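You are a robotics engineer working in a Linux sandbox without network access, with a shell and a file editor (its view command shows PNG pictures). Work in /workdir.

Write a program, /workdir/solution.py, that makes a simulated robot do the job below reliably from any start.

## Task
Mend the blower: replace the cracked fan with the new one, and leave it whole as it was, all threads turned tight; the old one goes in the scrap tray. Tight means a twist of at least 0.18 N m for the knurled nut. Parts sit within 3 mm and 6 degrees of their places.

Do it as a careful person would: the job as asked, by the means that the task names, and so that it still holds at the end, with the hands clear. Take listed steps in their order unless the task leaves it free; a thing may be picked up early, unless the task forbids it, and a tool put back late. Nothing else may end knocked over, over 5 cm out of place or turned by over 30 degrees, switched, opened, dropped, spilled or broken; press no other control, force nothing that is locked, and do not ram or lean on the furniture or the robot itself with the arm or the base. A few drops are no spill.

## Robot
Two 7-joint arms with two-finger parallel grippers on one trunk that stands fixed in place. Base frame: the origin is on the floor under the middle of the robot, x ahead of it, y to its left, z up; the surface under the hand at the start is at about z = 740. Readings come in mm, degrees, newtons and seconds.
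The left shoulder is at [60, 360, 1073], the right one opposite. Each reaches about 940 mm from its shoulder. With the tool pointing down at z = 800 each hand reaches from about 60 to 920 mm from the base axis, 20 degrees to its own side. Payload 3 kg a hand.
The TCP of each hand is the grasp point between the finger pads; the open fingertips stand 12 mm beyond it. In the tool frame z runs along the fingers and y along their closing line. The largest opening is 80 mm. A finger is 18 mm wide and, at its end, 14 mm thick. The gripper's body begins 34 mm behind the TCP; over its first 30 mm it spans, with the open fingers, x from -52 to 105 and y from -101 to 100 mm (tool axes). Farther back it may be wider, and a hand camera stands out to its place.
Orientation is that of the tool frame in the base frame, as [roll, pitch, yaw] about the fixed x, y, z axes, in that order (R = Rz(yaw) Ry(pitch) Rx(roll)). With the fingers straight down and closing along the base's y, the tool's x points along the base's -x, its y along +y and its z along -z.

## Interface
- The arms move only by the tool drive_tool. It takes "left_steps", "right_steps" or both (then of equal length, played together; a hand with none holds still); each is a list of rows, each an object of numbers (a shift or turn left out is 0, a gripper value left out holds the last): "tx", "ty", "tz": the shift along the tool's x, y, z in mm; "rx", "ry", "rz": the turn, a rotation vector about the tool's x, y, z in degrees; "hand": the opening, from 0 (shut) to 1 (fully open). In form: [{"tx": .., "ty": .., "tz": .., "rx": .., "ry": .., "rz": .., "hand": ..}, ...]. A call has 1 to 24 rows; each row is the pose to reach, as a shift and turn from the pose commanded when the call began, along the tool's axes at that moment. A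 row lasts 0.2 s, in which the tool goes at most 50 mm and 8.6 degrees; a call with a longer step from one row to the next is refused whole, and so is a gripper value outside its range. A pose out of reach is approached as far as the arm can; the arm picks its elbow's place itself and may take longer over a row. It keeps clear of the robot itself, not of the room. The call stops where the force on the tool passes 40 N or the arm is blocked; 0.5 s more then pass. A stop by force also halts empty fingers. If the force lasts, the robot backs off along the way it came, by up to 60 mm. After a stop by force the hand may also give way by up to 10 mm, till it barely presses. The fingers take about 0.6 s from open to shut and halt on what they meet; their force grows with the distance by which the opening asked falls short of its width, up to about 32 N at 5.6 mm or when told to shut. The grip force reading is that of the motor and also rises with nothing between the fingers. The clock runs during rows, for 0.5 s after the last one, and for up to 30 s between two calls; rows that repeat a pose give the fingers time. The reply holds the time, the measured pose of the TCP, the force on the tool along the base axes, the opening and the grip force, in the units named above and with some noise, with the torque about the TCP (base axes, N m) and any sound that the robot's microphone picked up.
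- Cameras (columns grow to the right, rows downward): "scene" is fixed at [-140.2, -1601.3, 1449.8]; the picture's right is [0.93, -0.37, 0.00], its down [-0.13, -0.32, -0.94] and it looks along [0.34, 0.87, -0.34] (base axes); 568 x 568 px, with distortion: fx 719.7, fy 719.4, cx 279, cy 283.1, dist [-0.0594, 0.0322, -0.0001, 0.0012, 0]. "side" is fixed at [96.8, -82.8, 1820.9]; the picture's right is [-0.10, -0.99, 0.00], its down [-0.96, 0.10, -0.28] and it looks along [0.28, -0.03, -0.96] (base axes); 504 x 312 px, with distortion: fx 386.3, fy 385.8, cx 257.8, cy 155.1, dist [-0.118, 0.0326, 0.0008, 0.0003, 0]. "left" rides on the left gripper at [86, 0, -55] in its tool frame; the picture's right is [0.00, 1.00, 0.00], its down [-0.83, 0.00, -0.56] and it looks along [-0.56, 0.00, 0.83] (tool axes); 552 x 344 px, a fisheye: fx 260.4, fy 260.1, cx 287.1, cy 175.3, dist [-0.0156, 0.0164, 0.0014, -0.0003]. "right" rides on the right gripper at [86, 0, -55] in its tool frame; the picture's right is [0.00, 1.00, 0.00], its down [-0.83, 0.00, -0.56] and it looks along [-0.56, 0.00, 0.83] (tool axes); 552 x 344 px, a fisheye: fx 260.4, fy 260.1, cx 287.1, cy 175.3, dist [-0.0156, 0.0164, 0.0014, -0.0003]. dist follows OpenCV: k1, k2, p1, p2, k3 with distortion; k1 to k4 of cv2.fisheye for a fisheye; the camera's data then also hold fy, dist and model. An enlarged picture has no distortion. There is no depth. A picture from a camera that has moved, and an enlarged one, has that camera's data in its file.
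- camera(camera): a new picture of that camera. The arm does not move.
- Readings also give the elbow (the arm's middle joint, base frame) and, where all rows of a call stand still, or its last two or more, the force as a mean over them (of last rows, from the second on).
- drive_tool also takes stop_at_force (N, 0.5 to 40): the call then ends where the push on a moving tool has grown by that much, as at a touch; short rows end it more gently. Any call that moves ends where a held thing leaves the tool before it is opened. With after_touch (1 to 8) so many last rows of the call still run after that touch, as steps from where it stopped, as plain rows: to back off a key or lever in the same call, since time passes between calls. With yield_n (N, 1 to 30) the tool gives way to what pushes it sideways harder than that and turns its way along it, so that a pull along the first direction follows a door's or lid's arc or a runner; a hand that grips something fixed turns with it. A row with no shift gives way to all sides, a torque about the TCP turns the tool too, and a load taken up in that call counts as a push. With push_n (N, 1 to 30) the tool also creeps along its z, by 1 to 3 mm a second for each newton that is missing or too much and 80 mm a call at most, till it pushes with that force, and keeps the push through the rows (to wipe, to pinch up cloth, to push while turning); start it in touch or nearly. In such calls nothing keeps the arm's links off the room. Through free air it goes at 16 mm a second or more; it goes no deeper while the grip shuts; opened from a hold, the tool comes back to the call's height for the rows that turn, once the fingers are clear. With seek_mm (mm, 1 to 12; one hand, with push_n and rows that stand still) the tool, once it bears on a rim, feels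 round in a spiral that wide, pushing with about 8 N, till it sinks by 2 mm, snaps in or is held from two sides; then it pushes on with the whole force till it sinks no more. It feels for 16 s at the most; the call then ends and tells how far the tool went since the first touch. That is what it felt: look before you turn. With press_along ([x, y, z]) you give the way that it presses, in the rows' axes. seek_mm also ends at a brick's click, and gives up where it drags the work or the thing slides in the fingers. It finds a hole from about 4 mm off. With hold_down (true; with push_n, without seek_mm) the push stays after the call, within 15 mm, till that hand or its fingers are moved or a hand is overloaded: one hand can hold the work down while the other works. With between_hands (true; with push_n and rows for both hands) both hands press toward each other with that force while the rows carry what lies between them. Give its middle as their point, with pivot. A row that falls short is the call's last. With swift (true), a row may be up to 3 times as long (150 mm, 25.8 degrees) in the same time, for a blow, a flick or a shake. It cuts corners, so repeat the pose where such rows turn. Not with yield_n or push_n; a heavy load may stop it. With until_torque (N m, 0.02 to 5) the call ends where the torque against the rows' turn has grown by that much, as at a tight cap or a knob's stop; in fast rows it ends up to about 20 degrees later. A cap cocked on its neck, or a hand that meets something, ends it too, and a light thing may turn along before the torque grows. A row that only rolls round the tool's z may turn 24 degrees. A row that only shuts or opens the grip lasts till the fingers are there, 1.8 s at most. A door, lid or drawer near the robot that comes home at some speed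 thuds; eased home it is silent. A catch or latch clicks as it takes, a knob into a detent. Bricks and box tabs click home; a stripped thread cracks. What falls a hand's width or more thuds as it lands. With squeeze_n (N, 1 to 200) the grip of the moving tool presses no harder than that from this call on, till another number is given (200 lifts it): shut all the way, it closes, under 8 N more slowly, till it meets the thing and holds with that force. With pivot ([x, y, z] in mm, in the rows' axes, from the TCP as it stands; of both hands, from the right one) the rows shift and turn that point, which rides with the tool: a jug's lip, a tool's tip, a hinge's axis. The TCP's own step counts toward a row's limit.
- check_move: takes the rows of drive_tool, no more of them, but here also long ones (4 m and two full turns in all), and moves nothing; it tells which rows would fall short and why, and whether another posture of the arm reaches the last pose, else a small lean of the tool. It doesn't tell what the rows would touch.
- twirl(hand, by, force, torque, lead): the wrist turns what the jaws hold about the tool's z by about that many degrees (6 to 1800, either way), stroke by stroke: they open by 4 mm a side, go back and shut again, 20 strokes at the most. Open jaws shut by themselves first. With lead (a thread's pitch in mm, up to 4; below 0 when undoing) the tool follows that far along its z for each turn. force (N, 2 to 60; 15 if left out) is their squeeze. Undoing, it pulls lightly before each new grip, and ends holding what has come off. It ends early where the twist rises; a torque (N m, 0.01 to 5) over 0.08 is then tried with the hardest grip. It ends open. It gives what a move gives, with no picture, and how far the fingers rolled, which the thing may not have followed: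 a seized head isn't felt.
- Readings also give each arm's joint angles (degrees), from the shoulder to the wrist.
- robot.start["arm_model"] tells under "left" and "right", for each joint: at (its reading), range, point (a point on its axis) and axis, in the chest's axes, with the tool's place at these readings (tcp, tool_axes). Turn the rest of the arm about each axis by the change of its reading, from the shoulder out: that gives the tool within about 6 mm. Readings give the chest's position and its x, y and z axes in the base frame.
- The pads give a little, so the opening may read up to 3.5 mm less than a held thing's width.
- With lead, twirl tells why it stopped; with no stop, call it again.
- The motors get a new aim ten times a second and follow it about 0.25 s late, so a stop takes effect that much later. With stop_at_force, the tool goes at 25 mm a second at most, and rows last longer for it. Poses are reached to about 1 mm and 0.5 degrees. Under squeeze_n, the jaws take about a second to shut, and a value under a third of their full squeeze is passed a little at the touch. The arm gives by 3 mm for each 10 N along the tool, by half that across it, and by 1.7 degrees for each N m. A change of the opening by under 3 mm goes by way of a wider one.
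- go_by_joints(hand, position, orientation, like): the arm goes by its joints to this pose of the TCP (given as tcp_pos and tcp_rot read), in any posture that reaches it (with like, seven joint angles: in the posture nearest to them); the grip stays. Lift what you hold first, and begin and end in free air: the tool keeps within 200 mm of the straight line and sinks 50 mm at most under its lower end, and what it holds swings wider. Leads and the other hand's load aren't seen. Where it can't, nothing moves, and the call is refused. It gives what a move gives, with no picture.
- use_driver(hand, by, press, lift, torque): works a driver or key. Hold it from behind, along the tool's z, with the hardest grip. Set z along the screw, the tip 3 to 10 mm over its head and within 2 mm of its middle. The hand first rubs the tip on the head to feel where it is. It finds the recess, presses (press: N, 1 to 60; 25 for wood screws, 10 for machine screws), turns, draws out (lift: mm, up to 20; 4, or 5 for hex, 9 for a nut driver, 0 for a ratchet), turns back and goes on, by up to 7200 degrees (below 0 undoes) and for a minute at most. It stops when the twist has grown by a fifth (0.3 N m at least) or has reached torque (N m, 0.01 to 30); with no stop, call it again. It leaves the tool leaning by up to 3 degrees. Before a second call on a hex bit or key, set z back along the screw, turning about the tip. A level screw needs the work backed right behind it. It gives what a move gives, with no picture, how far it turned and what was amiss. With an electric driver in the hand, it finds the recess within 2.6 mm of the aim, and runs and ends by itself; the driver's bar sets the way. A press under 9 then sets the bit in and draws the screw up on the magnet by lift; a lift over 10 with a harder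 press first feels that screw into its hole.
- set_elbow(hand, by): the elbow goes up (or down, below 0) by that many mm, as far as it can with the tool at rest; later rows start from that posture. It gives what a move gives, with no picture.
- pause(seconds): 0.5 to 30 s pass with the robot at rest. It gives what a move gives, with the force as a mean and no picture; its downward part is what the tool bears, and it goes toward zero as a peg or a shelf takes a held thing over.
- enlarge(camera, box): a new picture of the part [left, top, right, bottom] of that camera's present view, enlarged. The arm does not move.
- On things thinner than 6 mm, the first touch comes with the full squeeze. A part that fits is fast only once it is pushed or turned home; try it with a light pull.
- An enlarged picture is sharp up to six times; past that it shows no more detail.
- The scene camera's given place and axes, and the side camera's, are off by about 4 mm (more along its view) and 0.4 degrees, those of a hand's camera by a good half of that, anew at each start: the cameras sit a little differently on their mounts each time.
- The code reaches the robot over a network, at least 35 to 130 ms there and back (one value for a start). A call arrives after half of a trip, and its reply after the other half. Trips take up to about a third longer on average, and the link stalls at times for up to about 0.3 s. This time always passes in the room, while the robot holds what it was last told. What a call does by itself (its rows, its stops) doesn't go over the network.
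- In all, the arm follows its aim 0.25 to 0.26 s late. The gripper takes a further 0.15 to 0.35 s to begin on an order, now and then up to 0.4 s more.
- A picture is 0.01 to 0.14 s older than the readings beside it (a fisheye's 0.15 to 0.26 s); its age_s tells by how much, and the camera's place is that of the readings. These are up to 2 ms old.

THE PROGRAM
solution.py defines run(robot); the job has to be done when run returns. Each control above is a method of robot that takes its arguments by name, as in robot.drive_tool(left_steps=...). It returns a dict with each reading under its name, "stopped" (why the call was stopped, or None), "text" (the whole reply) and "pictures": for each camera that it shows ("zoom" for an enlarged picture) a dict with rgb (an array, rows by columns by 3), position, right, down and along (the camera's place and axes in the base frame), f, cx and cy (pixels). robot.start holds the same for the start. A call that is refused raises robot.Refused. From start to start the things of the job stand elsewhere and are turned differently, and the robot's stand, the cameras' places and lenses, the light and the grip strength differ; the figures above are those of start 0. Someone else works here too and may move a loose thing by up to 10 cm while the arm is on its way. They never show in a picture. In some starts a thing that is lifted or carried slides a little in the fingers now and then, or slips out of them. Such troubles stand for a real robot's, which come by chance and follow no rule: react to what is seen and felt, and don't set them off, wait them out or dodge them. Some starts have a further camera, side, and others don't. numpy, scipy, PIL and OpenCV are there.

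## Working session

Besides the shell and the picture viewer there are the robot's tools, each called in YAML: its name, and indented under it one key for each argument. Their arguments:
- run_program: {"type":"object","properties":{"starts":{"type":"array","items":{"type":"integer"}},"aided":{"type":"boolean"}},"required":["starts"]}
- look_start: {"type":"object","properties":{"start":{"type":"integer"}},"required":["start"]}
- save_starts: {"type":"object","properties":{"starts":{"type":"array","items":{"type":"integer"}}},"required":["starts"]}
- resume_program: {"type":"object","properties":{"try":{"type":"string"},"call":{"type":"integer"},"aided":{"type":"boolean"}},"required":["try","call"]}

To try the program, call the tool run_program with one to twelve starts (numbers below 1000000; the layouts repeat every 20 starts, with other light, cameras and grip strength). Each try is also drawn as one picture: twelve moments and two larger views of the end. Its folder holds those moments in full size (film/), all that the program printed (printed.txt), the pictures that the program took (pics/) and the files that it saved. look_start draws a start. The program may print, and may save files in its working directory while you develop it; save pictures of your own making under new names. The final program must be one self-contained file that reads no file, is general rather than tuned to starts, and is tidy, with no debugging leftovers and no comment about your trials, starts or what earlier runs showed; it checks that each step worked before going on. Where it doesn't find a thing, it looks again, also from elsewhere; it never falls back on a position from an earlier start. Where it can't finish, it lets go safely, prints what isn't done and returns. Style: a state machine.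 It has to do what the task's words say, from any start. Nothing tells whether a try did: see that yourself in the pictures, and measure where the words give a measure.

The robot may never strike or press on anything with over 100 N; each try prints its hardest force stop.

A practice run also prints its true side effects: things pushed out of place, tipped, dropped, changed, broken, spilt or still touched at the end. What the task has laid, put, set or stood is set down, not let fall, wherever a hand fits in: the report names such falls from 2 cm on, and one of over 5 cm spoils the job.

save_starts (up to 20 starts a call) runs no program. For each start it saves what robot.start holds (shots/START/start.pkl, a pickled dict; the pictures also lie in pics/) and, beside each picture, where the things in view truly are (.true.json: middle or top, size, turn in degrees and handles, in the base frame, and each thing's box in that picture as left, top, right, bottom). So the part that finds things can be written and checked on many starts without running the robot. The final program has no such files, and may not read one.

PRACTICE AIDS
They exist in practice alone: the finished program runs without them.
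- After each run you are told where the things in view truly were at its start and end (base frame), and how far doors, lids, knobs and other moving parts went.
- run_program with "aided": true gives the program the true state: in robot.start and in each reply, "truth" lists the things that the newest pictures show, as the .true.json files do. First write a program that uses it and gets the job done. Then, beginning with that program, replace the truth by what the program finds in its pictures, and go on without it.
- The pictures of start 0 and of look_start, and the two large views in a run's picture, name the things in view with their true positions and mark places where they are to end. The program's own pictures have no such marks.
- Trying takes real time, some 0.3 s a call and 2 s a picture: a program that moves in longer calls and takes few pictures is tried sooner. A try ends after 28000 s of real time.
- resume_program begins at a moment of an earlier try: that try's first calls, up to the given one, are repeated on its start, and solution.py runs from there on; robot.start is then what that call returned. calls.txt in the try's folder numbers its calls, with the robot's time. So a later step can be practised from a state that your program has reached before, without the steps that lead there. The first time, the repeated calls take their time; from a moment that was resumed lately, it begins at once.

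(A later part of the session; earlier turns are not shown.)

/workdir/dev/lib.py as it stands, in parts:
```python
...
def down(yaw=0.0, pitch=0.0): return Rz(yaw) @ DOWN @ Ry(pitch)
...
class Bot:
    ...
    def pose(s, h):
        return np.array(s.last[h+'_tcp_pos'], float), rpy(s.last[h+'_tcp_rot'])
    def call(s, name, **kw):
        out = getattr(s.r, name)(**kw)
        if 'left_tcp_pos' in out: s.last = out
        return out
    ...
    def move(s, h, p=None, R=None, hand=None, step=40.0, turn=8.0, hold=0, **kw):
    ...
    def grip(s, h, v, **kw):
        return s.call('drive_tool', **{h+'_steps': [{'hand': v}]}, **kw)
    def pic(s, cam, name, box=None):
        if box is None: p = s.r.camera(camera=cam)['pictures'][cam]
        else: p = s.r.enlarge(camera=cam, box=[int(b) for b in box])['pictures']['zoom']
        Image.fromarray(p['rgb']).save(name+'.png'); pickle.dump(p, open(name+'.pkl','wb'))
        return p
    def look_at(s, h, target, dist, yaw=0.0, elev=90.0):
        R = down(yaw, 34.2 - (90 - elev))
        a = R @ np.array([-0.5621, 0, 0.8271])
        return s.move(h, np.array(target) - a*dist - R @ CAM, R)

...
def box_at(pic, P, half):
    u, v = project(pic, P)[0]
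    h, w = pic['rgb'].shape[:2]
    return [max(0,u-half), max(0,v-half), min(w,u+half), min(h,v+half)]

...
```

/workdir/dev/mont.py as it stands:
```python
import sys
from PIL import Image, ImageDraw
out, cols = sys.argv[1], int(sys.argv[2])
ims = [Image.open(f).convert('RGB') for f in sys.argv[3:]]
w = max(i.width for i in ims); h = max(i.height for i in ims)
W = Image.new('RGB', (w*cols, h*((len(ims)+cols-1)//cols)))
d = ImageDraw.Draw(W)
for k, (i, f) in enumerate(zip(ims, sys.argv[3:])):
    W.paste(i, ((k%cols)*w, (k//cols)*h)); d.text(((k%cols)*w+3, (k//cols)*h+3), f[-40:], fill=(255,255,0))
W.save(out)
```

```bash
cd /workdir/runs/004_start0; cut -c1-220 printed.txt; cat calls.txt | cut -c1-200 | head -40; python3 ../../dev/mont.py /workdir/pics/m.png 3 grip.png held.png scene.png
```

```text
park t 1.8 [446.7, 400.1, 1101.1] [-179.8, 0.1, 179.9] F [-0.7, -0.6, -0.4] T [0.02, 0.03, 0.0] w 80.0 0.1 stop None [] J [5.7, -30.0, -10.4, 143.4, -5.5, 66.2, -1.2]
pause t 3.4 [446.8, 400.1, 1101.1] [-180.0, 0.0, 180.0] F [1.2, -0.3, 0.8] T [0.02, 0.02, 0.02] w 80.0 0.0 stop None [] J [5.6, -29.9, -10.3, 143.4, -5.6, 66.3, -1.1]
pause t 4.9 [446.8, 400.1, 1101.1] [-180.0, 0.0, 180.0] F [-0.7, -0.5, -0.4] T [-0.01, -0.01, -0.01] w 80.0 0.0 stop None [] J [5.6, -29.9, -10.3, 143.4, -5.6, 66.3, -1.1]
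zero row t 5.6 [446.8, 400.1, 1101.1] [-180.0, 0.0, 180.0] F [0.0, 0.8, 0.0] T [0.0, -0.03, 0.04] w 80.0 0.0 stop None [] J [5.6, -29.9, -10.3, 143.4, -5.6, 66.3, -1.1]
above t 8.0 [416.5, -20.1, 948.5] [-179.9, 0.0, -180.0] F [0.4, -0.8, -0.4] T [0.01, 0.02, -0.03] w 80.0 0.0 stop None [] J [18.3, 1.1, 25.4, 137.3, -0.9, 41.7, 44.4]
pause t 9.5 [417.0, -20.3, 948.4] [180.0, 0.0, -180.0] F [0.2, 0.7, -0.1] T [0.01, 0.02, 0.0] w 80.0 0.0 stop None [] J [18.3, 1.1, 25.3, 137.4, -0.7, 41.6, 44.1]
zero row t 10.3 [417.0, -20.3, 948.4] [180.0, 0.0, -180.0] F [0.5, -0.1, -0.2] T [-0.03, 0.01, 0.0] w 80.0 0.1 stop None [] J [18.3, 1.1, 25.3, 137.4, -0.7, 41.6, 44.1]
again t 11.0 [418.2, -17.6, 950.0] [180.0, 0.0, -180.0] F [0.9, 0.9, -0.4] T [-0.01, 0.02, -0.01] w 80.0 0.0 stop None [] J [18.3, 1.4, 25.4, 136.8, -0.9, 42.0, 44.4]
again t 11.8 [418.3, -17.4, 949.8] [180.0, 0.0, -180.0] F [0.8, 0.0, 0.7] T [0.01, 0.02, 0.04] w 80.0 0.1 stop None [] J [18.3, 1.4, 25.4, 136.7, -0.9, 42.0, 44.4]
again t 12.5 [417.8, -18.3, 951.0] [180.0, 0.0, -180.0] F [-0.2, 0.7, 0.4] T [0.01, 0.01, 0.0] w 80.0 0.2 stop None [] J [18.3, 1.1, 25.4, 136.9, -0.7, 42.1, 44.2]
shut t 14.2 [418.9, -17.7, 901.3] [-179.9, -0.1, -180.0] F [-0.1, 0.5, -0.1] T [0.02, -0.02, -0.03] w 0.0 24.3 stop None [] J [18.8, 7.9, 24.5, 137.9, -5.7, 35.2, 47.7]
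touch t 16.7 [418.3, -17.0, 884.5] [-179.9, -0.1, -180.0] F [0.0, -0.7, -0.2] T [0.02, -0.03, 0.01] w 0.0 24.6 stop stopped in row 10 (right hand): the force on the tool changed by as much as was asked; the commanded pos
clock: 16.7
left_tcp_pos: [446.8, 400.1, 1101.1]
left_tcp_rot: [-180.0, 0.0, 180.0]
left_contact_force: [-0.3, -0.1, 0.3]
left_ft_torque: [0.0, 0.01, -0.01]
left_gripper_width: 80.0
left_gripper_force: 0.3
left_joint angles: [5.6, -29.9, -10.3, 143.4, -5.6, 66.3, -1.1]
left_elbow: [-27.1, 384.1, 1386.5]
right_tcp_pos: [418.3, -17.0, 884.5]
right_tcp_rot: [-179.9, -0.1, -180.0]
right_contact_force: [0.0, -0.7, -0.2]
right_ft_torque: [0.02, -0.03, 0.01]
right_gripper_width: 0.0
right_gripper_force: 24.6
right_joint angles: [19.3, 10.3, 23.8, 138.0, -7.6, 33.0, 49.2]
right_elbow: [171.5, -285.4, 1368.6]
right joints allow a turn about the tool's z of: [70.0, -290.0]
chest position: [0.0, 0.1, 1073.0]
chest axes: [[1.0, 0.0, 0.0], [0.0, 1.0, 0.0], [0.0, 0.0, 1.0]]
stopped in row 10 (right hand): the force on the tool changed by as much as was asked; the commanded pose now lies on the row's line, as far along as the tool got
up t 17.4 [418.5, -17.1, 900.7] [179.7, 0.1, -179.9] F [-0.5, 0.8, -0.1] T [0.01, 0.02, 0.0] w 0.0 24.1 stop None [] J [18.7, 7.8, 24.6, 138.2, -5.4, 34.5, 47.5]
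touch spokes t 21.8 [417.0, -16.5, 868.4] [179.9, 0.0, -180.0] F [-0.5, -0.2, 0.1] T [0.02, 0.0, -0.02] w 60.4 0.1 stop stopped in row 12 (right hand): the force on the tool changed by as much as was asked; the commanded
up2 t 22.6 [417.6, -17.8, 870.8] [179.9, 0.1, -180.0] F [-0.1, 0.2, 0.1] T [0.02, 0.02, -0.01] w 60.4 0.0 stop None [] J [19.7, 12.1, 23.1, 138.5, -9.2, 30.5, 50.3]
grip t 24.2 [417.6, -17.7, 870.8] [179.9, 0.1, -180.0] F [0.0, -0.7, 0.7] T [-0.17, -0.11, 0.03] w 42.0 31.7 stop None [] J [19.8, 12.1, 23.1, 138.5, -9.2, 30.5, 50.3]
pull t 25.8 [417.6, -17.7, 870.8] [179.9, 0.0, -180.0] F [-2.3, 0.9, -5.1] T [-0.01, -0.04, -0.11] w 42.0 31.9 stop None [] J [19.7, 12.1, 23.1, 138.5, -9.1, 30.6, 50.2]
pull t 27.2 [417.8, -17.6, 875.3] [179.9, 0.1, -180.0] F [-0.7, 0.3, -0.9] T [-0.01, -0.01, -0.03] w 42.0 32.6 stop None [('heard', 'pop')] J [19.6, 11.4, 23.3, 138.5, -8.6, 31.2, 49.8]
clock: 27.2
left_tcp_pos: [446.8, 400.1, 1101.1]
left_tcp_rot: [-180.0, 0.0, 180.0]
left_contact_force: [0.3, 0.2, 0.0]
left_mean force: [0.02, -0.13, -0.04]
left_ft_torque: [-0.01, -0.02, 0.03]
left_gripper_width: 80.0
left_gripper_force: 0.1
left_joint angles: [5.6, -30.0, -10.3, 143.4, -5.6, 66.3, -1.1]
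left_elbow: [-27.1, 384.1, 1386.5]
right_tcp_pos: [417.8, -17.6, 875.3]
right_tcp_rot: [179.9, 0.1, -180.0]
right_contact_force: [-0.7, 0.3, -0.9]
right_mean force: [0.24, -0.34, -0.87]
right_ft_torque: [-0.01, -0.01, -0.03]
right_gripper_width: 42.0
right_gripper_force: 32.6
right_joint angles: [19.6, 11.4, 23.3, 138.5, -8.6, 31.2, 49.8]
right_elbow: [179.0, -283.2, 1366.8]
right joints allow a turn about the tool's z of: [70.0, -290.0]
chest position: [0.0, 0.1, 1073.0]
chest axes: [[1.0, 0.0, 0.0], [0.0, 1.0, 0.0], [0.0, 0.0, 1.0]]
heard: pop
pull t 28.5 [417.7, -17.9, 876.9] [179.9, 0.1, -180.0] F [0.0, 0.4, -1.7] T [0.0, 0.01, 0.0] w 42.0 31.7 stop None [] J [19.5, 11.1, 23.4, 138.5, -8.4, 31.4, 49.7]
pull t 29.9 [417.2, -18.9, 879.5] [179.9, 0.1, -180.0] F [0.3, 0.1, -1.4] T [-0.01, -0.01, 0.01] w 42.0 31.7 stop None [] J [19.4, 10.6, 23.5, 138.7, -8.0, 31.7, 49.3]
pull t 31.2 [417.4, -19.1, 881.6] [179.9, 0.1, -180.0] F [0.3, 0.5, 0.1] T [-0.02, -0.03, 0.01] w 42.0 32.0 stop None [] J [19.3, 10.3, 23.6, 138.7, -7.7, 31.9, 49.1]
pull t 32.5 [417.2, -19.0, 883.8] [179.9, 0.1, -180.0] F [-0.3, 0.3, -0.9] T [-0.02, 0.0, 0.01] w 42.0 31.7 stop None [] J [19.3, 10.0, 23.7, 138.7, -7.4, 32.2, 49.0]
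pull t 33.9 [417.0, -17.9, 885.1] [179.9, 0.1, -180.0] F [-0.8, 0.3, -0.4] T [-0.02, -0.03, -0.02] w 42.0 32.4 stop None [] J [19.4, 9.9, 23.8, 138.6, -7.3, 32.4, 49.0]
pull t 35.2 [417.0, -17.8, 887.3] [179.9, 0.1, -180.0] F [0.0, -0.7, -0.3] T [-0.03, -0.01, -0.01] w 42.0 31.8 stop None [] J [19.3, 9.6, 23.9, 138.6, -7.1, 32.7, 48.8]
pull t 36.6 [416.8, -17.8, 889.2] [179.9, 0.1, -180.0] F [-0.9, 0.0, -1.2] T [-0.02, 0.01, 0.0] w 42.0 31.7 stop None [] J [19.2, 9.3, 24.0, 138.6, -6.8, 33.0, 48.6]
pull t 37.9 [418.0, -18.2, 890.5] [179.9, 0.1, -180.0] F [-0.5, -0.3, -0.1] T [-0.01, -0.01, 0.01] w 42.0 32.2 stop None [] J [19.2, 9.1, 24.0, 138.5, -6.6, 33.2, 48.4]
lifted t 38.9 [415.8, -17.0, 959.8] [179.9, 0.0, -180.0] F [0.5, -0.2, -0.7] T [-0.02, 0.0, 0.01] w 42.0 31.9 stop None [] J [18.5, -0.1, 25.4, 136.7, 0.1, 43.3, 43.8]
[{'name': 'fan housing', 'centre': [418.0, -18.0, 796.0], 'size': [200.0, 200.0, 112.0], 'yaw': -91.0, 'tilt': 0, 'foot_top_z': [740.0, 852.0]}, {'name': 'fan', 'centre': [405.0, 229.0, 758.0], 'size': [158.0, 154.0, 36.
1 1.8 s drive_tool
2 3.4 s pause
3 4.9 s pause
4 5.6 s drive_tool
5 8.0 s drive_tool
6 9.5 s pause
7 10.3 s drive_tool
8 11.0 s drive_tool
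9 11.8 s drive_tool
10 12.5 s drive_tool
11 14.2 s drive_tool
12 16.7 s drive_tool
13 17.4 s drive_tool
14 18.8 s drive_tool
15 21.8 s drive_tool
16 22.6 s drive_tool
17 24.2 s drive_tool
18 24.3 s camera
19 25.8 s drive_tool
20 27.2 s drive_tool
21 28.5 s drive_tool
22 29.9 s drive_tool
23 31.2 s drive_tool
24 32.5 s drive_tool
25 33.9 s drive_tool
26 35.2 s drive_tool
27 36.6 s drive_tool
28 37.9 s drive_tool
29 38.9 s drive_tool
30 38.9 s camera
31 39.1 s camera
```

View /workdir/pics/m.png

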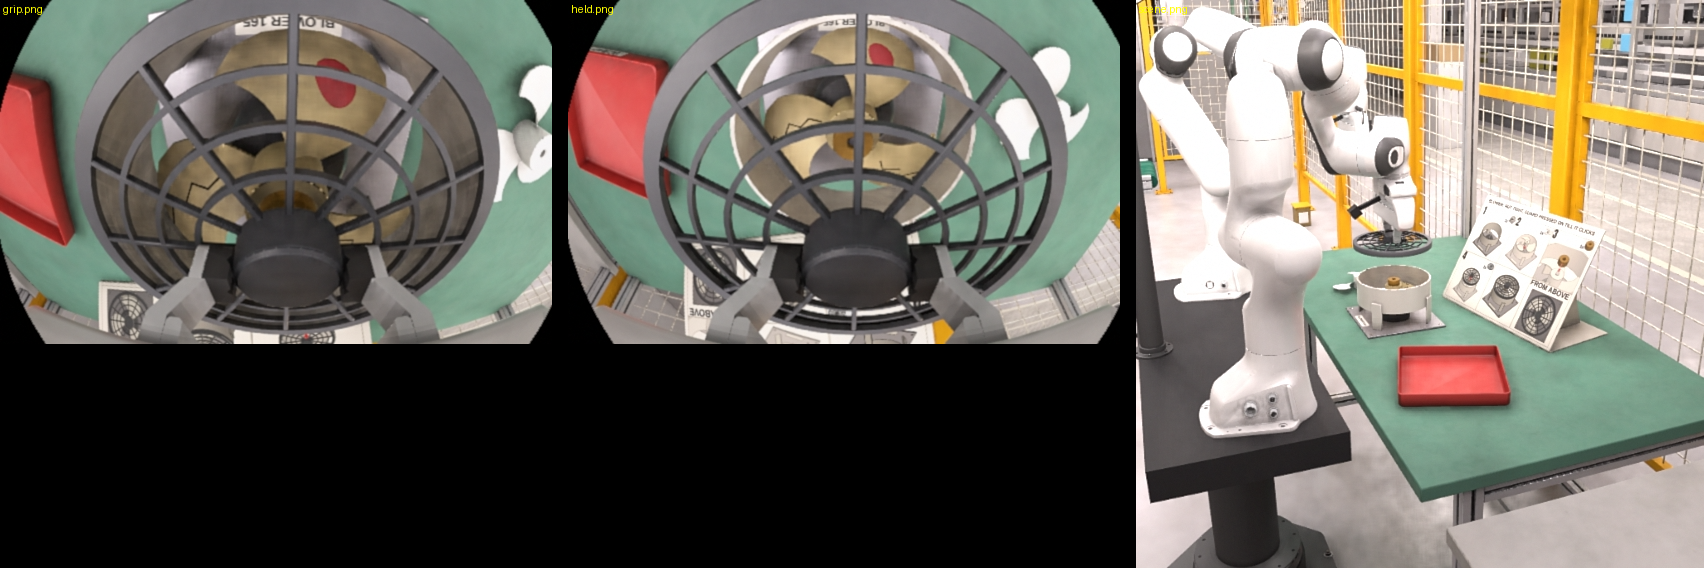

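```bash
cd /workdir; cat >> dev/lib.py <<'EOF'

Z = np.array([0, 0, 1.])
def tail(o):
    ls = o['text'].split('\n')
    k = [i for i, l in enumerate(ls) if l.startswith('chest axes')]
    return ' | '.join(ls[k[0]+1:]) if k else o['text']
def fine(b, h, p, R, tol=0.6, **kw):
    b.move(h, p, R, **kw)
    for i in range(5):
        if np.linalg.norm(b.pose(h)[0] - p) < tol: break
        b.move(h, p, R)
def tr(b, cam='side'):
    o = b.r.camera(camera=cam)
    for t in o['truth']:
        if t['name'] in ('fan', 'cracked fan', 'knurled nut', 'fan guard', 'fan housing'):
            print('    ', t['name'], t['centre'], t['yaw'], t['tilt'], t.get('handles', ''))
def show(s, h, tag=''):
    o = s.last
    print(tag, 't', o['clock'], o[h+'_tcp_pos'], o[h+'_tcp_rot'], 'F', o.get(h+'_mean force', o[h+'_contact_force']), 'T', o[h+'_ft_torque'], 'w', o[h+'_gripper_width'], o[h+'_gripper_force'], '||', tail(o))
Bot.show = show
EOF
cat > dev/e3.py <<'EOF'
def run(robot):
    b = Bot(robot)
    H = np.array([418., -18, 0]); h = 'right'
    b.move(h, [450, -520, 960], down(0)); b.move(h, [680, -520, 800], down(0)); b.show(h, 'over')
    b.move(h, [680, -520, 750], down(0), step=5, stop_at_force=4); b.show(h, 'set')
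    b.grip(h, 0.8); b.move(h, [680, -520, 900]); tr(b)
    b.pic(h, 'guard_table')
    b.move(h, [450, -400, 1000], hand=1)
    b.look_at(h, H+Z*840, 170, 0, 90); b.show(h)
    p = b.pic(h, 'top'); b.pic(h, 'topz', box_at(p, H+Z*840, 150)); b.pic(h, 'topzz', box_at(p, H+Z*840, 45))
    fine(b, h, H+Z*900, down(0)); b.show(h)
    p = b.pic(h, 'obl'); b.pic(h, 'oblz', box_at(p, H+Z*840, 50))
    b.grip(h, 0.53)
    fine(b, h, H+Z*860, down(0))
    b.move(h, H+Z*830, down(0), step=3, stop_at_force=3); b.show(h, 'touch')
    fine(b, h, H+Z*847, down(0)); b.show(h, 'at nut')
    b.grip(h, 0); b.show(h, 'grip')
    p = b.pic(h, 'nutgrip')
    for i in range(8):
        o = b.call('twirl', hand=h, by=-360, force=30, lead=-1.25); b.show(h, 'twirl')
        tr(b, h)
        if b.last[h+'_gripper_force'] > 5: break
    b.pic(h, 'nutoff')
EOF
cat dev/lib.py dev/e3.py > solution.py
```

```text
(no output)
```

resume_program:
  try: "004_start0"
  call: 29
  aided: true

```text
start 0: the program ran to its end; ended at 288 s after 44 calls; force stops 0; side effects: fu nut is still touched; picture: runs/005_start0/film.png
truly, at the start (base frame, mm): fan housing middle [418.0, -18.0, 796.0], turned -91.0 degrees; fan middle [405.0, 229.0, 758.0], turned -69.0 degrees; knurled nut middle [418.0, -18.0, 839.0], turned -91.0 degrees; fan guard middle [418.0, -18.0, 858.0], turned -91.0 degrees; cracked fan middle [413.0, -20.0, 814.0], turned -91.0 degrees; scrap top [415.0, -377.0, 744.0], turned -110.0 degrees; leaflet middle [725.0, -114.0, 873.0], turned -78.0 degrees; scrap tray middle [415.0, -377.0, 755.0], turned -110.0 degrees
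truly, at the end (base frame, mm): fan housing middle [414.0, -22.0, 796.0], turned -90.0 degrees; fan middle [405.0, 229.0, 758.0], turned -69.0 degrees; knurled nut middle [414.0, -23.0, 852.0], turned 177.0 degrees; fan guard middle [679.0, -520.0, 754.0], turned -91.0 degrees; cracked fan middle [409.0, -24.0, 814.0], turned -90.0 degrees; scrap top [415.0, -377.0, 744.0], turned -110.0 degrees; leaflet middle [725.0, -114.0, 873.0], turned -78.0 degrees; scrap tray middle [415.0, -377.0, 755.0], turned -110.0 degrees
fingers rolled: -360.0 | strokes: 4
     fan housing [416.0, -20.0, 796.0] -90.0 0 
     fan [405.0, 229.0, 758.0] -69.0 0 [[408.0, 233.0, 769.0]]
     knurled nut [416.0, -20.0, 841.0] -91.0 0 
     fan guard [679.0, -520.0, 754.0] -91.0 0 
     cracked fan [411.0, -22.0, 814.0] -90.0 0 [[416.0, -20.0, 825.0]]
twirl t 165.5 [415.1, -19.9, 851.9] [179.5, -0.2, 1.0] F [-0.15, 0.03, 0.22] T [-0.02, 0.0, 0.0] w 45.2 0.1 || fingers rolled: -360.0 | strokes: 4
     fan housing [415.0, -20.0, 796.0] -90.0 0 
     fan [405.0, 229.0, 758.0] -69.0 0 [[408.0, 233.0, 769.0]]
     knurled nut [415.0, -20.0, 843.0] -91.0 0 
     fan guard [679.0, -520.0, 754.0] -91.0 0 
     cracked fan [411.0, -22.0, 814.0] -90.0 0 [[415.0, -20.0, 825.0]]
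twirl t 199.8 [414.6, -20.7, 853.9] [179.7, -0.5, 1.0] F [-0.09, -0.13, 0.03] T [0.02, 0.01, -0.01] w 45.5 0.0 || fingers rolled: -360.0 | strokes: 4
     fan housing [415.0, -21.0, 796.0] -90.0 0 
     fan [405.0, 229.0, 758.0] -69.0 0 [[408.0, 233.0, 769.0]]
     knurled nut [415.0, -21.0, 844.0] -91.0 0 
     fan guard [679.0, -520.0, 754.0] -91.0 0 
     cracked fan [410.0, -23.0, 814.0] -90.0 0 [[414.0, -21.0, 825.0]]
twirl t 234.0 [414.3, -20.9, 855.4] [180.0, -0.7, 1.3] F [0.15, -0.18, 0.24] T [0.0, -0.03, 0.02] w 45.5 0.0 || fingers rolled: -360.0 | strokes: 4
     fan housing [415.0, -21.0, 796.0] -90.0 0 
     fan [405.0, 229.0, 758.0] -69.0 0 [[408.0, 233.0, 769.0]]
     knurled nut [415.0, -21.0, 845.0] -91.0 0 
     fan guard [679.0, -520.0, 754.0] -91.0 0 
     cracked fan [410.0, -23.0, 814.0] -90.0 0 [[414.0, -21.0, 825.0]]
twirl t 268.2 [414.0, -21.9, 856.8] [-179.5, -0.8, 1.5] F [-0.01, 0.07, -0.02] T [-0.03, 0.01, 0.03] w 45.4 0.1 || fingers rolled: -360.0 | strokes: 4
     fan housing [414.0, -22.0, 796.0] -90.0 0 
     fan [405.0, 229.0, 758.0] -69.0 0 [[408.0, 233.0, 769.0]]
     knurled nut [414.0, -22.0, 846.0] -92.0 0 
     fan guard [679.0, -520.0, 754.0] -91.0 0 
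     cracked fan [409.0, -24.0, 814.0] -90.0 0 [[414.0, -22.0, 825.0]]
twirl t 287.4 [413.5, -22.3, 862.3] [179.1, -0.7, 91.8] F [0.2, 0.1, -1.1] T [-0.01, -0.01, -0.02] w 29.1 31.9 || fingers rolled: -270.0 | strokes: 3 | stopped: it has come off its thread and is still held
     fan housing [414.0, -22.0, 796.0] -90.0 0 
     fan [405.0, 229.0, 758.0] -69.0 0 [[408.0, 233.0, 769.0]]
     knurled nut [414.0, -23.0, 852.0] 177.0 2 
     fan guard [679.0, -520.0, 754.0] -91.0 0 
     cracked fan [409.0, -24.0, 814.0] -90.0 0 [[414.0, -22.0, 825.0]]
```

```bash
cd /workdir/runs/005_start0; cut -c1-260 printed.txt | head -32; python3 ../../dev/mont.py /workdir/pics/m.png 3 topz.png topzz.png oblz.png obl.png nutgrip.png nutoff.png guard_table.png top.png
```

```text
over t 45.7 [677.1, -518.4, 804.6] [179.7, 0.2, 179.9] F [-0.1, -0.1, 0.8] T [0.01, -0.04, 0.04] w 41.9 32.2 || 
set t 48.0 [680.0, -519.9, 768.1] [179.9, 0.1, -179.7] F [-0.2, 0.4, -0.6] T [0.05, 0.0, -0.03] w 41.9 31.6 || stopped in row 9 (right hand): the force on the tool changed by as much as was asked; the commanded pose now lies on the row's line, as far along as 
     fan housing [418.0, -18.0, 796.0] -91.0 0 
     fan [405.0, 229.0, 758.0] -69.0 0 [[408.0, 233.0, 769.0]]
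     knurled nut [418.0, -18.0, 839.0] -91.0 0 
     fan guard [679.0, -520.0, 754.0] -91.0 0 
     cracked fan [413.0, -20.0, 814.0] -91.0 0 [[418.0, -18.0, 825.0]]
 t 56.5 [458.7, -23.7, 911.2] [-179.9, -34.2, 179.8] F [0.2, -0.3, 0.8] T [-0.02, 0.0, 0.0] w 80.0 0.1 || 
 t 61.1 [418.4, -17.8, 900.3] [-179.6, 0.2, -180.0] F [0.1, -0.3, 0.5] T [0.01, -0.03, -0.02] w 80.0 0.1 || 
touch t 69.6 [418.1, -18.7, 844.4] [-179.9, -0.2, 179.9] F [0.2, -0.1, 0.0] T [0.0, 0.01, 0.01] w 41.9 0.2 || stopped in row 8 (right hand): the force on the tool changed by as much as was asked; the commanded pose now lies on the row's line, as far along as t
at nut t 71.1 [418.0, -17.9, 847.2] [-179.9, -0.2, -179.5] F [0.1, 1.0, -0.2] T [0.02, -0.03, 0.02] w 41.9 0.0 || 
grip t 72.2 [418.1, -17.9, 847.2] [-179.9, -0.2, -179.5] F [-0.11, -0.07, -0.07] T [-0.02, -0.02, 0.02] w 29.4 32.5 || 
twirl t 96.9 [416.5, -18.5, 848.6] [179.6, 0.0, 0.5] F [-0.19, -0.05, 0.23] T [0.01, -0.02, 0.0] w 45.2 0.1 || fingers rolled: -360.0 | strokes: 3
     fan housing [417.0, -19.0, 796.0] -91.0 0 
     fan [405.0, 229.0, 758.0] -69.0 0 [[408.0, 233.0, 769.0]]
     knurled nut [417.0, -19.0, 840.0] -91.0 0 
     fan guard [679.0, -520.0, 754.0] -91.0 0 
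     cracked fan [412.0, -21.0, 814.0] -91.0 0 [[417.0, -19.0, 825.0]]
twirl t 130.9 [415.6, -20.2, 850.4] [179.6, 0.1, 0.7] F [-0.37, 0.01, -0.1] T [-0.01, -0.01, -0.02] w 45.2 0.1 || fingers rolled: -360.0 | strokes: 4
     fan housing [416.0, -20.0, 796.0] -90.0 0 
     fan [405.0, 229.0, 758.0] -69.0 0 [[408.0, 233.0, 769.0]]
     knurled nut [416.0, -20.0, 841.0] -91.0 0 
     fan guard [679.0, -520.0, 754.0] -91.0 0 
     cracked fan [411.0, -22.0, 814.0] -90.0 0 [[416.0, -20.0, 825.0]]
twirl t 165.5 [415.1, -19.9, 851.9] [179.5, -0.2, 1.0] F [-0.15, 0.03, 0.22] T [-0.02, 0.0, 0.0] w 45.2 0.1 || fingers rolled: -360.0 | strokes: 4
     fan housing [415.0, -20.0, 796.0] -90.0 0 
     fan [405.0, 229.0, 758.0] -69.0 0 [[408.0, 233.0, 769.0]]
     knurled nut [415.0, -20.0, 843.0] -91.0 0 
     fan guard [679.0, -520.0, 754.0] -91.0 0 
     cracked fan [411.0, -22.0, 814.0] -90.0 0 [[415.0, -20.0, 825.0]]
twirl t 199.8 [414.6, -20.7, 853.9] [179.7, -0.5, 1.0] F [-0.09, -0.13, 0.03] T [0.02, 0.01, -0.01] w 45.5 0.0 || fingers rolled: -360.0 | strokes: 4
     fan housing [415.0, -21.0, 796.0] -90.0 0 
```

View /workdir/pics/m.png

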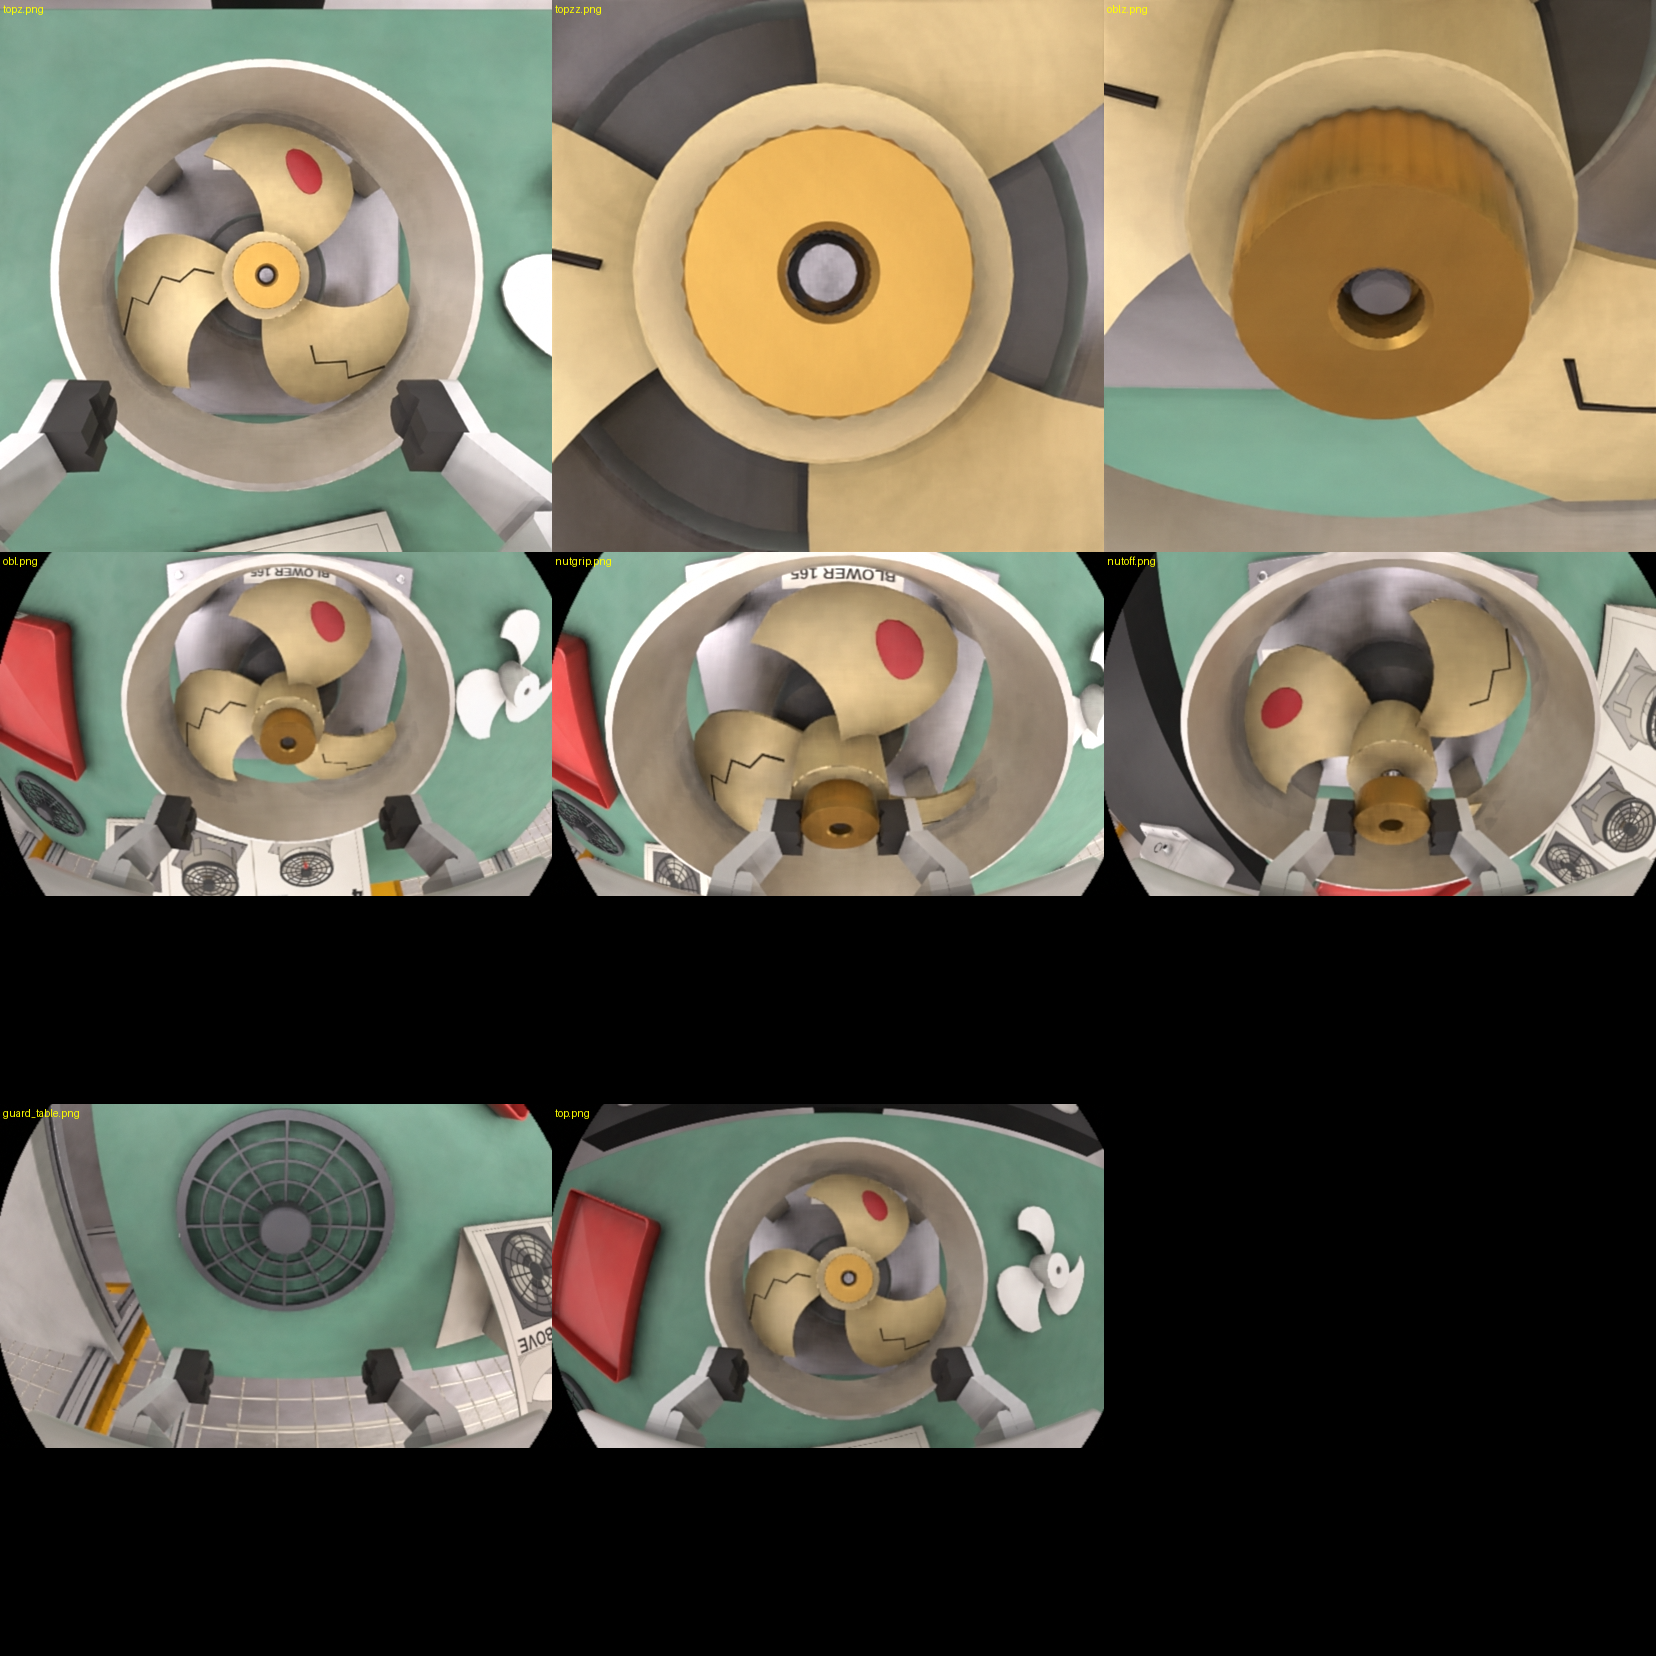

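```bash
cd /workdir; cat > dev/e4.py <<'EOF'
def run(robot):
    b = Bot(robot)
    H = np.array([414., -22, 0]); h = 'right'
    p, R = b.pose(h)
    b.move(h, p+Z*50, R); b.show(h)
    p = b.pic(h, 'nutheld'); b.pic(h, 'nutheldz', box_at(p, b.pose(h)[0]-Z*5, 60))
    b.move(h, [450, -190, 915], down(0)); b.move(h, [450, -190, 790], down(0)); b.show(h, 'over')
    b.move(h, [450, -190, 745], down(0), step=5, stop_at_force=3); b.show(h, 'set')
    b.grip(h, 0.55); b.move(h, [450, -190, 920]); tr(b, h)
    b.move(h, H+Z*920, down(0), hand=0)
    fine(b, h, H+Z*870, down(0))
    b.move(h, H+Z*840, down(0), step=3, stop_at_force=2); b.show(h, 'shaft top')
    b.move(h, H+Z*870, down(0)); b.grip(h, 0.65)
    for yaw in (0, 30, 60, 90):
        fine(b, h, H+Z*850, down(yaw))
        b.move(h, H+Z*810, down(yaw), step=3, stop_at_force=2); b.show(h, 'blade %d' % yaw)
        b.move(h, H+Z*850, down(yaw))
    tr(b, h)
    fine(b, h, H+Z*850, down(0))
    b.move(h, H+Z*810, down(0), step=3, stop_at_force=2); b.show(h, 'blade')
    p, R = b.pose(h)
    fine(b, h, H+Z*(p[2]+1.5), down(0))
    b.grip(h, 0); b.show(h, 'grip')
    b.pic(h, 'oldgrip')
    o = b.call('drive_tool', right_steps=[{'tz': -3.0*i} for i in range(1, 21)], stop_at_force=8); b.show(h, 'pull'); tr(b, h)
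    b.move(h, H+Z*930, down(0)); b.show(h)
    b.pic(h, 'oldheld')
    b.move(h, [415, -377, 930]); b.move(h, [415, -377, 800]); b.show(h)
    b.move(h, [415, -377, 760], step=5, stop_at_force=3); b.show(h, 'set')
    b.grip(h, 0.7); b.move(h, [415, -377, 950]); tr(b, h)
    b.move(h, [450, -400, 1050], hand=1)
    h = 'left'
    b.look_at(h, H+Z*840, 170, 0, 90); b.show(h)
    p = b.pic(h, 'top'); b.pic(h, 'topz', box_at(p, H+Z*840, 150)); b.pic(h, 'topzz', box_at(p, H+Z*840, 45))
    fine(b, h, H+Z*900, down(0)); b.show(h)
    p = b.pic(h, 'obl'); b.pic(h, 'oblz', box_at(p, H+Z*825, 50))
EOF
cat dev/lib.py dev/e4.py > solution.py; tail -5 runs/005_start0/calls.txt
```

```text
69 268.2 s twirl
70 268.2 s camera
71 287.4 s twirl
72 287.4 s camera
73 287.5 s camera
```

resume_program:
  try: "005_start0"
  call: 71
  aided: true

```text
start 0: the program ran to its end; ended at 454 s after 201 calls; force stops 0; side effects: none; picture: runs/006_start0/film.png
truly, at the start (base frame, mm): fan housing middle [418.0, -18.0, 796.0], turned -91.0 degrees; fan middle [405.0, 229.0, 758.0], turned -69.0 degrees; knurled nut middle [418.0, -18.0, 839.0], turned -91.0 degrees; fan guard middle [418.0, -18.0, 858.0], turned -91.0 degrees; cracked fan middle [413.0, -20.0, 814.0], turned -91.0 degrees; scrap top [415.0, -377.0, 744.0], turned -110.0 degrees; leaflet middle [725.0, -114.0, 873.0], turned -78.0 degrees; scrap tray middle [415.0, -377.0, 755.0], turned -110.0 degrees
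truly, at the end (base frame, mm): fan housing middle [417.0, -20.0, 796.0], turned -90.0 degrees; fan middle [405.0, 229.0, 758.0], turned -69.0 degrees; knurled nut middle [391.0, -81.0, 753.0], turned -23.0 degrees; fan guard middle [679.0, -520.0, 754.0], turned -90.0 degrees; cracked fan middle [413.0, -23.0, 814.0], turned -76.0 degrees; scrap top [415.0, -377.0, 744.0], turned -110.0 degrees; scrap tray middle [415.0, -377.0, 755.0], turned -110.0 degrees; leaflet middle [725.0, -114.0, 873.0], turned -78.0 degrees
nded pose now lies on the row's line, as far along as the tool got
blade 60 t 369.9 [411.8, -90.5, 864.9] [-179.6, 5.5, 119.7] F [-0.5, 0.5, 1.2] T [-0.04, -0.02, -0.01] w 52.5 0.3 || stopped in row 2 (right hand): the force on the tool changed by as much as was asked; the commanded pose now lies on the row's line, as far along as the tool got
blade 90 t 376.1 [411.7, -90.9, 864.9] [-179.6, 5.4, 119.7] F [-0.4, -0.1, -0.5] T [0.02, 0.03, -0.01] w 52.4 0.1 || stopped in row 2 (right hand): the force on the tool changed by as much as was asked; the commanded pose now lies on the row's line, as far along as the tool got
     fan housing [416.0, -21.0, 796.0] -90.0 0 
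     fan [405.0, 229.0, 758.0] -69.0 0 [[408.0, 233.0, 769.0]]
     knurled nut [390.0, -82.0, 753.0] -24.0 180 
     fan guard [679.0, -520.0, 754.0] -90.0 0 
     cracked fan [412.0, -24.0, 814.0] -77.0 0 [[416.0, -21.0, 825.0]]
blade t 384.2 [413.0, -91.2, 864.6] [-179.5, 5.4, 119.7] F [-0.9, -0.5, 3.4] T [0.0, 0.1, 0.0] w 52.9 0.4 || stopped in row 2 (right hand): the force on the tool changed by as much as was asked; the commanded pose now lies on the row's line, as far along as the tool got
grip t 390.2 [414.3, -92.5, 863.4] [-179.3, 5.6, 119.6] F [-0.77, 0.08, 1.47] T [-0.01, 0.0, 0.0] w 0.1 25.2 || 
pull t 395.0 [412.1, -85.7, 924.6] [-179.4, 5.6, 119.6] F [0.8, -0.1, -0.3] T [0.03, 0.03, -0.03] w 0.1 24.7 || 
     fan housing [417.0, -20.0, 796.0] -90.0 0 
     fan [405.0, 229.0, 758.0] -69.0 0 [[408.0, 233.0, 769.0]]
     knurled nut [391.0, -81.0, 753.0] -23.0 180 
     fan guard [679.0, -520.0, 754.0] -90.0 0 
     cracked fan [413.0, -23.0, 814.0] -76.0 0 [[417.0, -20.0, 825.0]]
 t 395.9 [410.7, -84.6, 924.5] [-179.4, 5.5, 120.5] F [0.2, 0.5, -0.4] T [0.01, 0.0, 0.0] w 0.1 24.8 || 
 t 397.7 [407.1, -103.7, 920.4] [-179.7, 6.0, 119.5] F [0.1, 0.3, 0.5] T [-0.02, 0.03, 0.01] w 0.1 25.2 || 
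set t 441.0 [430.3, -276.7, 820.8] [173.8, 9.6, 104.7] F [0.9, -0.1, -0.8] T [0.02, 0.0, 0.0] w 0.1 24.6 || 
     fan housing [417.0, -20.0, 796.0] -90.0 0 
     fan [405.0, 229.0, 758.0] -69.0 0 [[408.0, 233.0, 769.0]]
     knurled nut [391.0, -81.0, 753.0] -23.0 180 
     fan guard [679.0, -520.0, 754.0] -90.0 0 
     cracked fan [413.0, -23.0, 814.0] -76.0 0 [[417.0, -20.0, 825.0]]
 t 448.1 [453.1, -19.9, 916.1] [179.9, -34.1, 179.9] F [0.3, -0.8, 0.0] T [-0.02, 0.01, 0.02] w 80.0 0.1 || 
 t 453.6 [413.8, -22.3, 900.0] [-180.0, -0.1, -179.7] F [-0.6, -0.2, 0.1] T [0.03, 0.02, 0.01] w 80.0 0.0 ||
```

```bash
cd /workdir/runs/006_start0; cut -c1-200 printed.txt;  python3 ../../dev/mont.py /workdir/pics/m.png 3 topz.png topzz.png oblz.png nutheldz.png nutheld.png oldgrip.png oldheld.png obl.png
```

```text
 t 286.4 [418.0, -21.1, 909.6] [-179.3, 1.9, 93.0] F [-0.9, 0.2, -0.7] T [0.01, 0.03, 0.01] w 29.1 31.4 || 
over t 289.5 [424.0, -70.6, 911.7] [-179.3, 1.5, 118.3] F [1.2, 0.2, -1.4] T [-0.01, 0.0, 0.02] w 29.1 31.4 || 
set t 332.3 [387.9, -79.7, 865.3] [179.9, 5.9, 122.9] F [0.1, 1.0, -0.5] T [-0.01, -0.03, -0.01] w 29.1 31.8 || stopped in row 2 (right hand): the force on the tool changed by as much as was asked; th
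     fan housing [416.0, -21.0, 796.0] -90.0 0 
     fan [405.0, 229.0, 758.0] -69.0 0 [[408.0, 233.0, 769.0]]
     knurled nut [390.0, -82.0, 753.0] -24.0 180 
     fan guard [679.0, -520.0, 754.0] -90.0 0 
     cracked fan [412.0, -24.0, 814.0] -77.0 0 [[416.0, -21.0, 825.0]]
shaft top t 345.8 [403.9, -88.4, 866.1] [-179.8, 5.5, 120.7] F [0.2, -0.4, 1.0] T [0.01, -0.03, 0.01] w 0.1 21.9 || 
blade 0 t 355.2 [409.2, -90.0, 865.2] [-179.8, 5.6, 120.3] F [0.6, 0.5, -0.2] T [0.02, 0.03, 0.03] w 52.5 0.0 || stopped in row 3 (right hand): the force on the tool changed by as much as was asked; t
blade 30 t 362.2 [410.3, -90.4, 865.2] [-179.8, 5.6, 119.7] F [0.8, -0.1, 0.7] T [0.03, 0.01, 0.0] w 52.5 0.0 || stopped in row 2 (right hand): the force on the tool changed by as much as was asked; t
blade 60 t 369.9 [411.8, -90.5, 864.9] [-179.6, 5.5, 119.7] F [-0.5, 0.5, 1.2] T [-0.04, -0.02, -0.01] w 52.5 0.3 || stopped in row 2 (right hand): the force on the tool changed by as much as was aske
blade 90 t 376.1 [411.7, -90.9, 864.9] [-179.6, 5.4, 119.7] F [-0.4, -0.1, -0.5] T [0.02, 0.03, -0.01] w 52.4 0.1 || stopped in row 2 (right hand): the force on the tool changed by as much as was aske
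     fan housing [416.0, -21.0, 796.0] -90.0 0 
     fan [405.0, 229.0, 758.0] -69.0 0 [[408.0, 233.0, 769.0]]
     knurled nut [390.0, -82.0, 753.0] -24.0 180 
     fan guard [679.0, -520.0, 754.0] -90.0 0 
     cracked fan [412.0, -24.0, 814.0] -77.0 0 [[416.0, -21.0, 825.0]]
blade t 384.2 [413.0, -91.2, 864.6] [-179.5, 5.4, 119.7] F [-0.9, -0.5, 3.4] T [0.0, 0.1, 0.0] w 52.9 0.4 || stopped in row 2 (right hand): the force on the tool changed by as much as was asked; the c
grip t 390.2 [414.3, -92.5, 863.4] [-179.3, 5.6, 119.6] F [-0.77, 0.08, 1.47] T [-0.01, 0.0, 0.0] w 0.1 25.2 || 
pull t 395.0 [412.1, -85.7, 924.6] [-179.4, 5.6, 119.6] F [0.8, -0.1, -0.3] T [0.03, 0.03, -0.03] w 0.1 24.7 || 
     fan housing [417.0, -20.0, 796.0] -90.0 0 
     fan [405.0, 229.0, 758.0] -69.0 0 [[408.0, 233.0, 769.0]]
     knurled nut [391.0, -81.0, 753.0] -23.0 180 
     fan guard [679.0, -520.0, 754.0] -90.0 0 
     cracked fan [413.0, -23.0, 814.0] -76.0 0 [[417.0, -20.0, 825.0]]
 t 395.9 [410.7, -84.6, 924.5] [-179.4, 5.5, 120.5] F [0.2, 0.5, -0.4] T [0.01, 0.0, 0.0] w 0.1 24.8 || 
 t 397.7 [407.1, -103.7, 920.4] [-179.7, 6.0, 119.5] F [0.1, 0.3, 0.5] T [-0.02, 0.03, 0.01] w 0.1 25.2 || 
set t 441.0 [430.3, -276.7, 820.8] [173.8, 9.6, 104.7] F [0.9, -0.1, -0.8] T [0.02, 0.0, 0.0] w 0.1 24.6 || 
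     fan housing [417.0, -20.0, 796.0] -90.0 0 
     fan [405.0, 229.0, 758.0] -69.0 0 [[408.0, 233.0, 769.0]]
     knurled nut [391.0, -81.0, 753.0] -23.0 180 
     fan guard [679.0, -520.0, 754.0] -90.0 0 
     cracked fan [413.0, -23.0, 814.0] -76.0 0 [[417.0, -20.0, 825.0]]
 t 448.1 [453.1, -19.9, 916.1] [179.9, -34.1, 179.9] F [0.3, -0.8, 0.0] T [-0.02, 0.01, 0.02] w 80.0 0.1 || 
 t 453.6 [413.8, -22.3, 900.0] [-180.0, -0.1, -179.7] F [-0.6, -0.2, 0.1] T [0.03, 0.02, 0.01] w 80.0 0.0 || 
```

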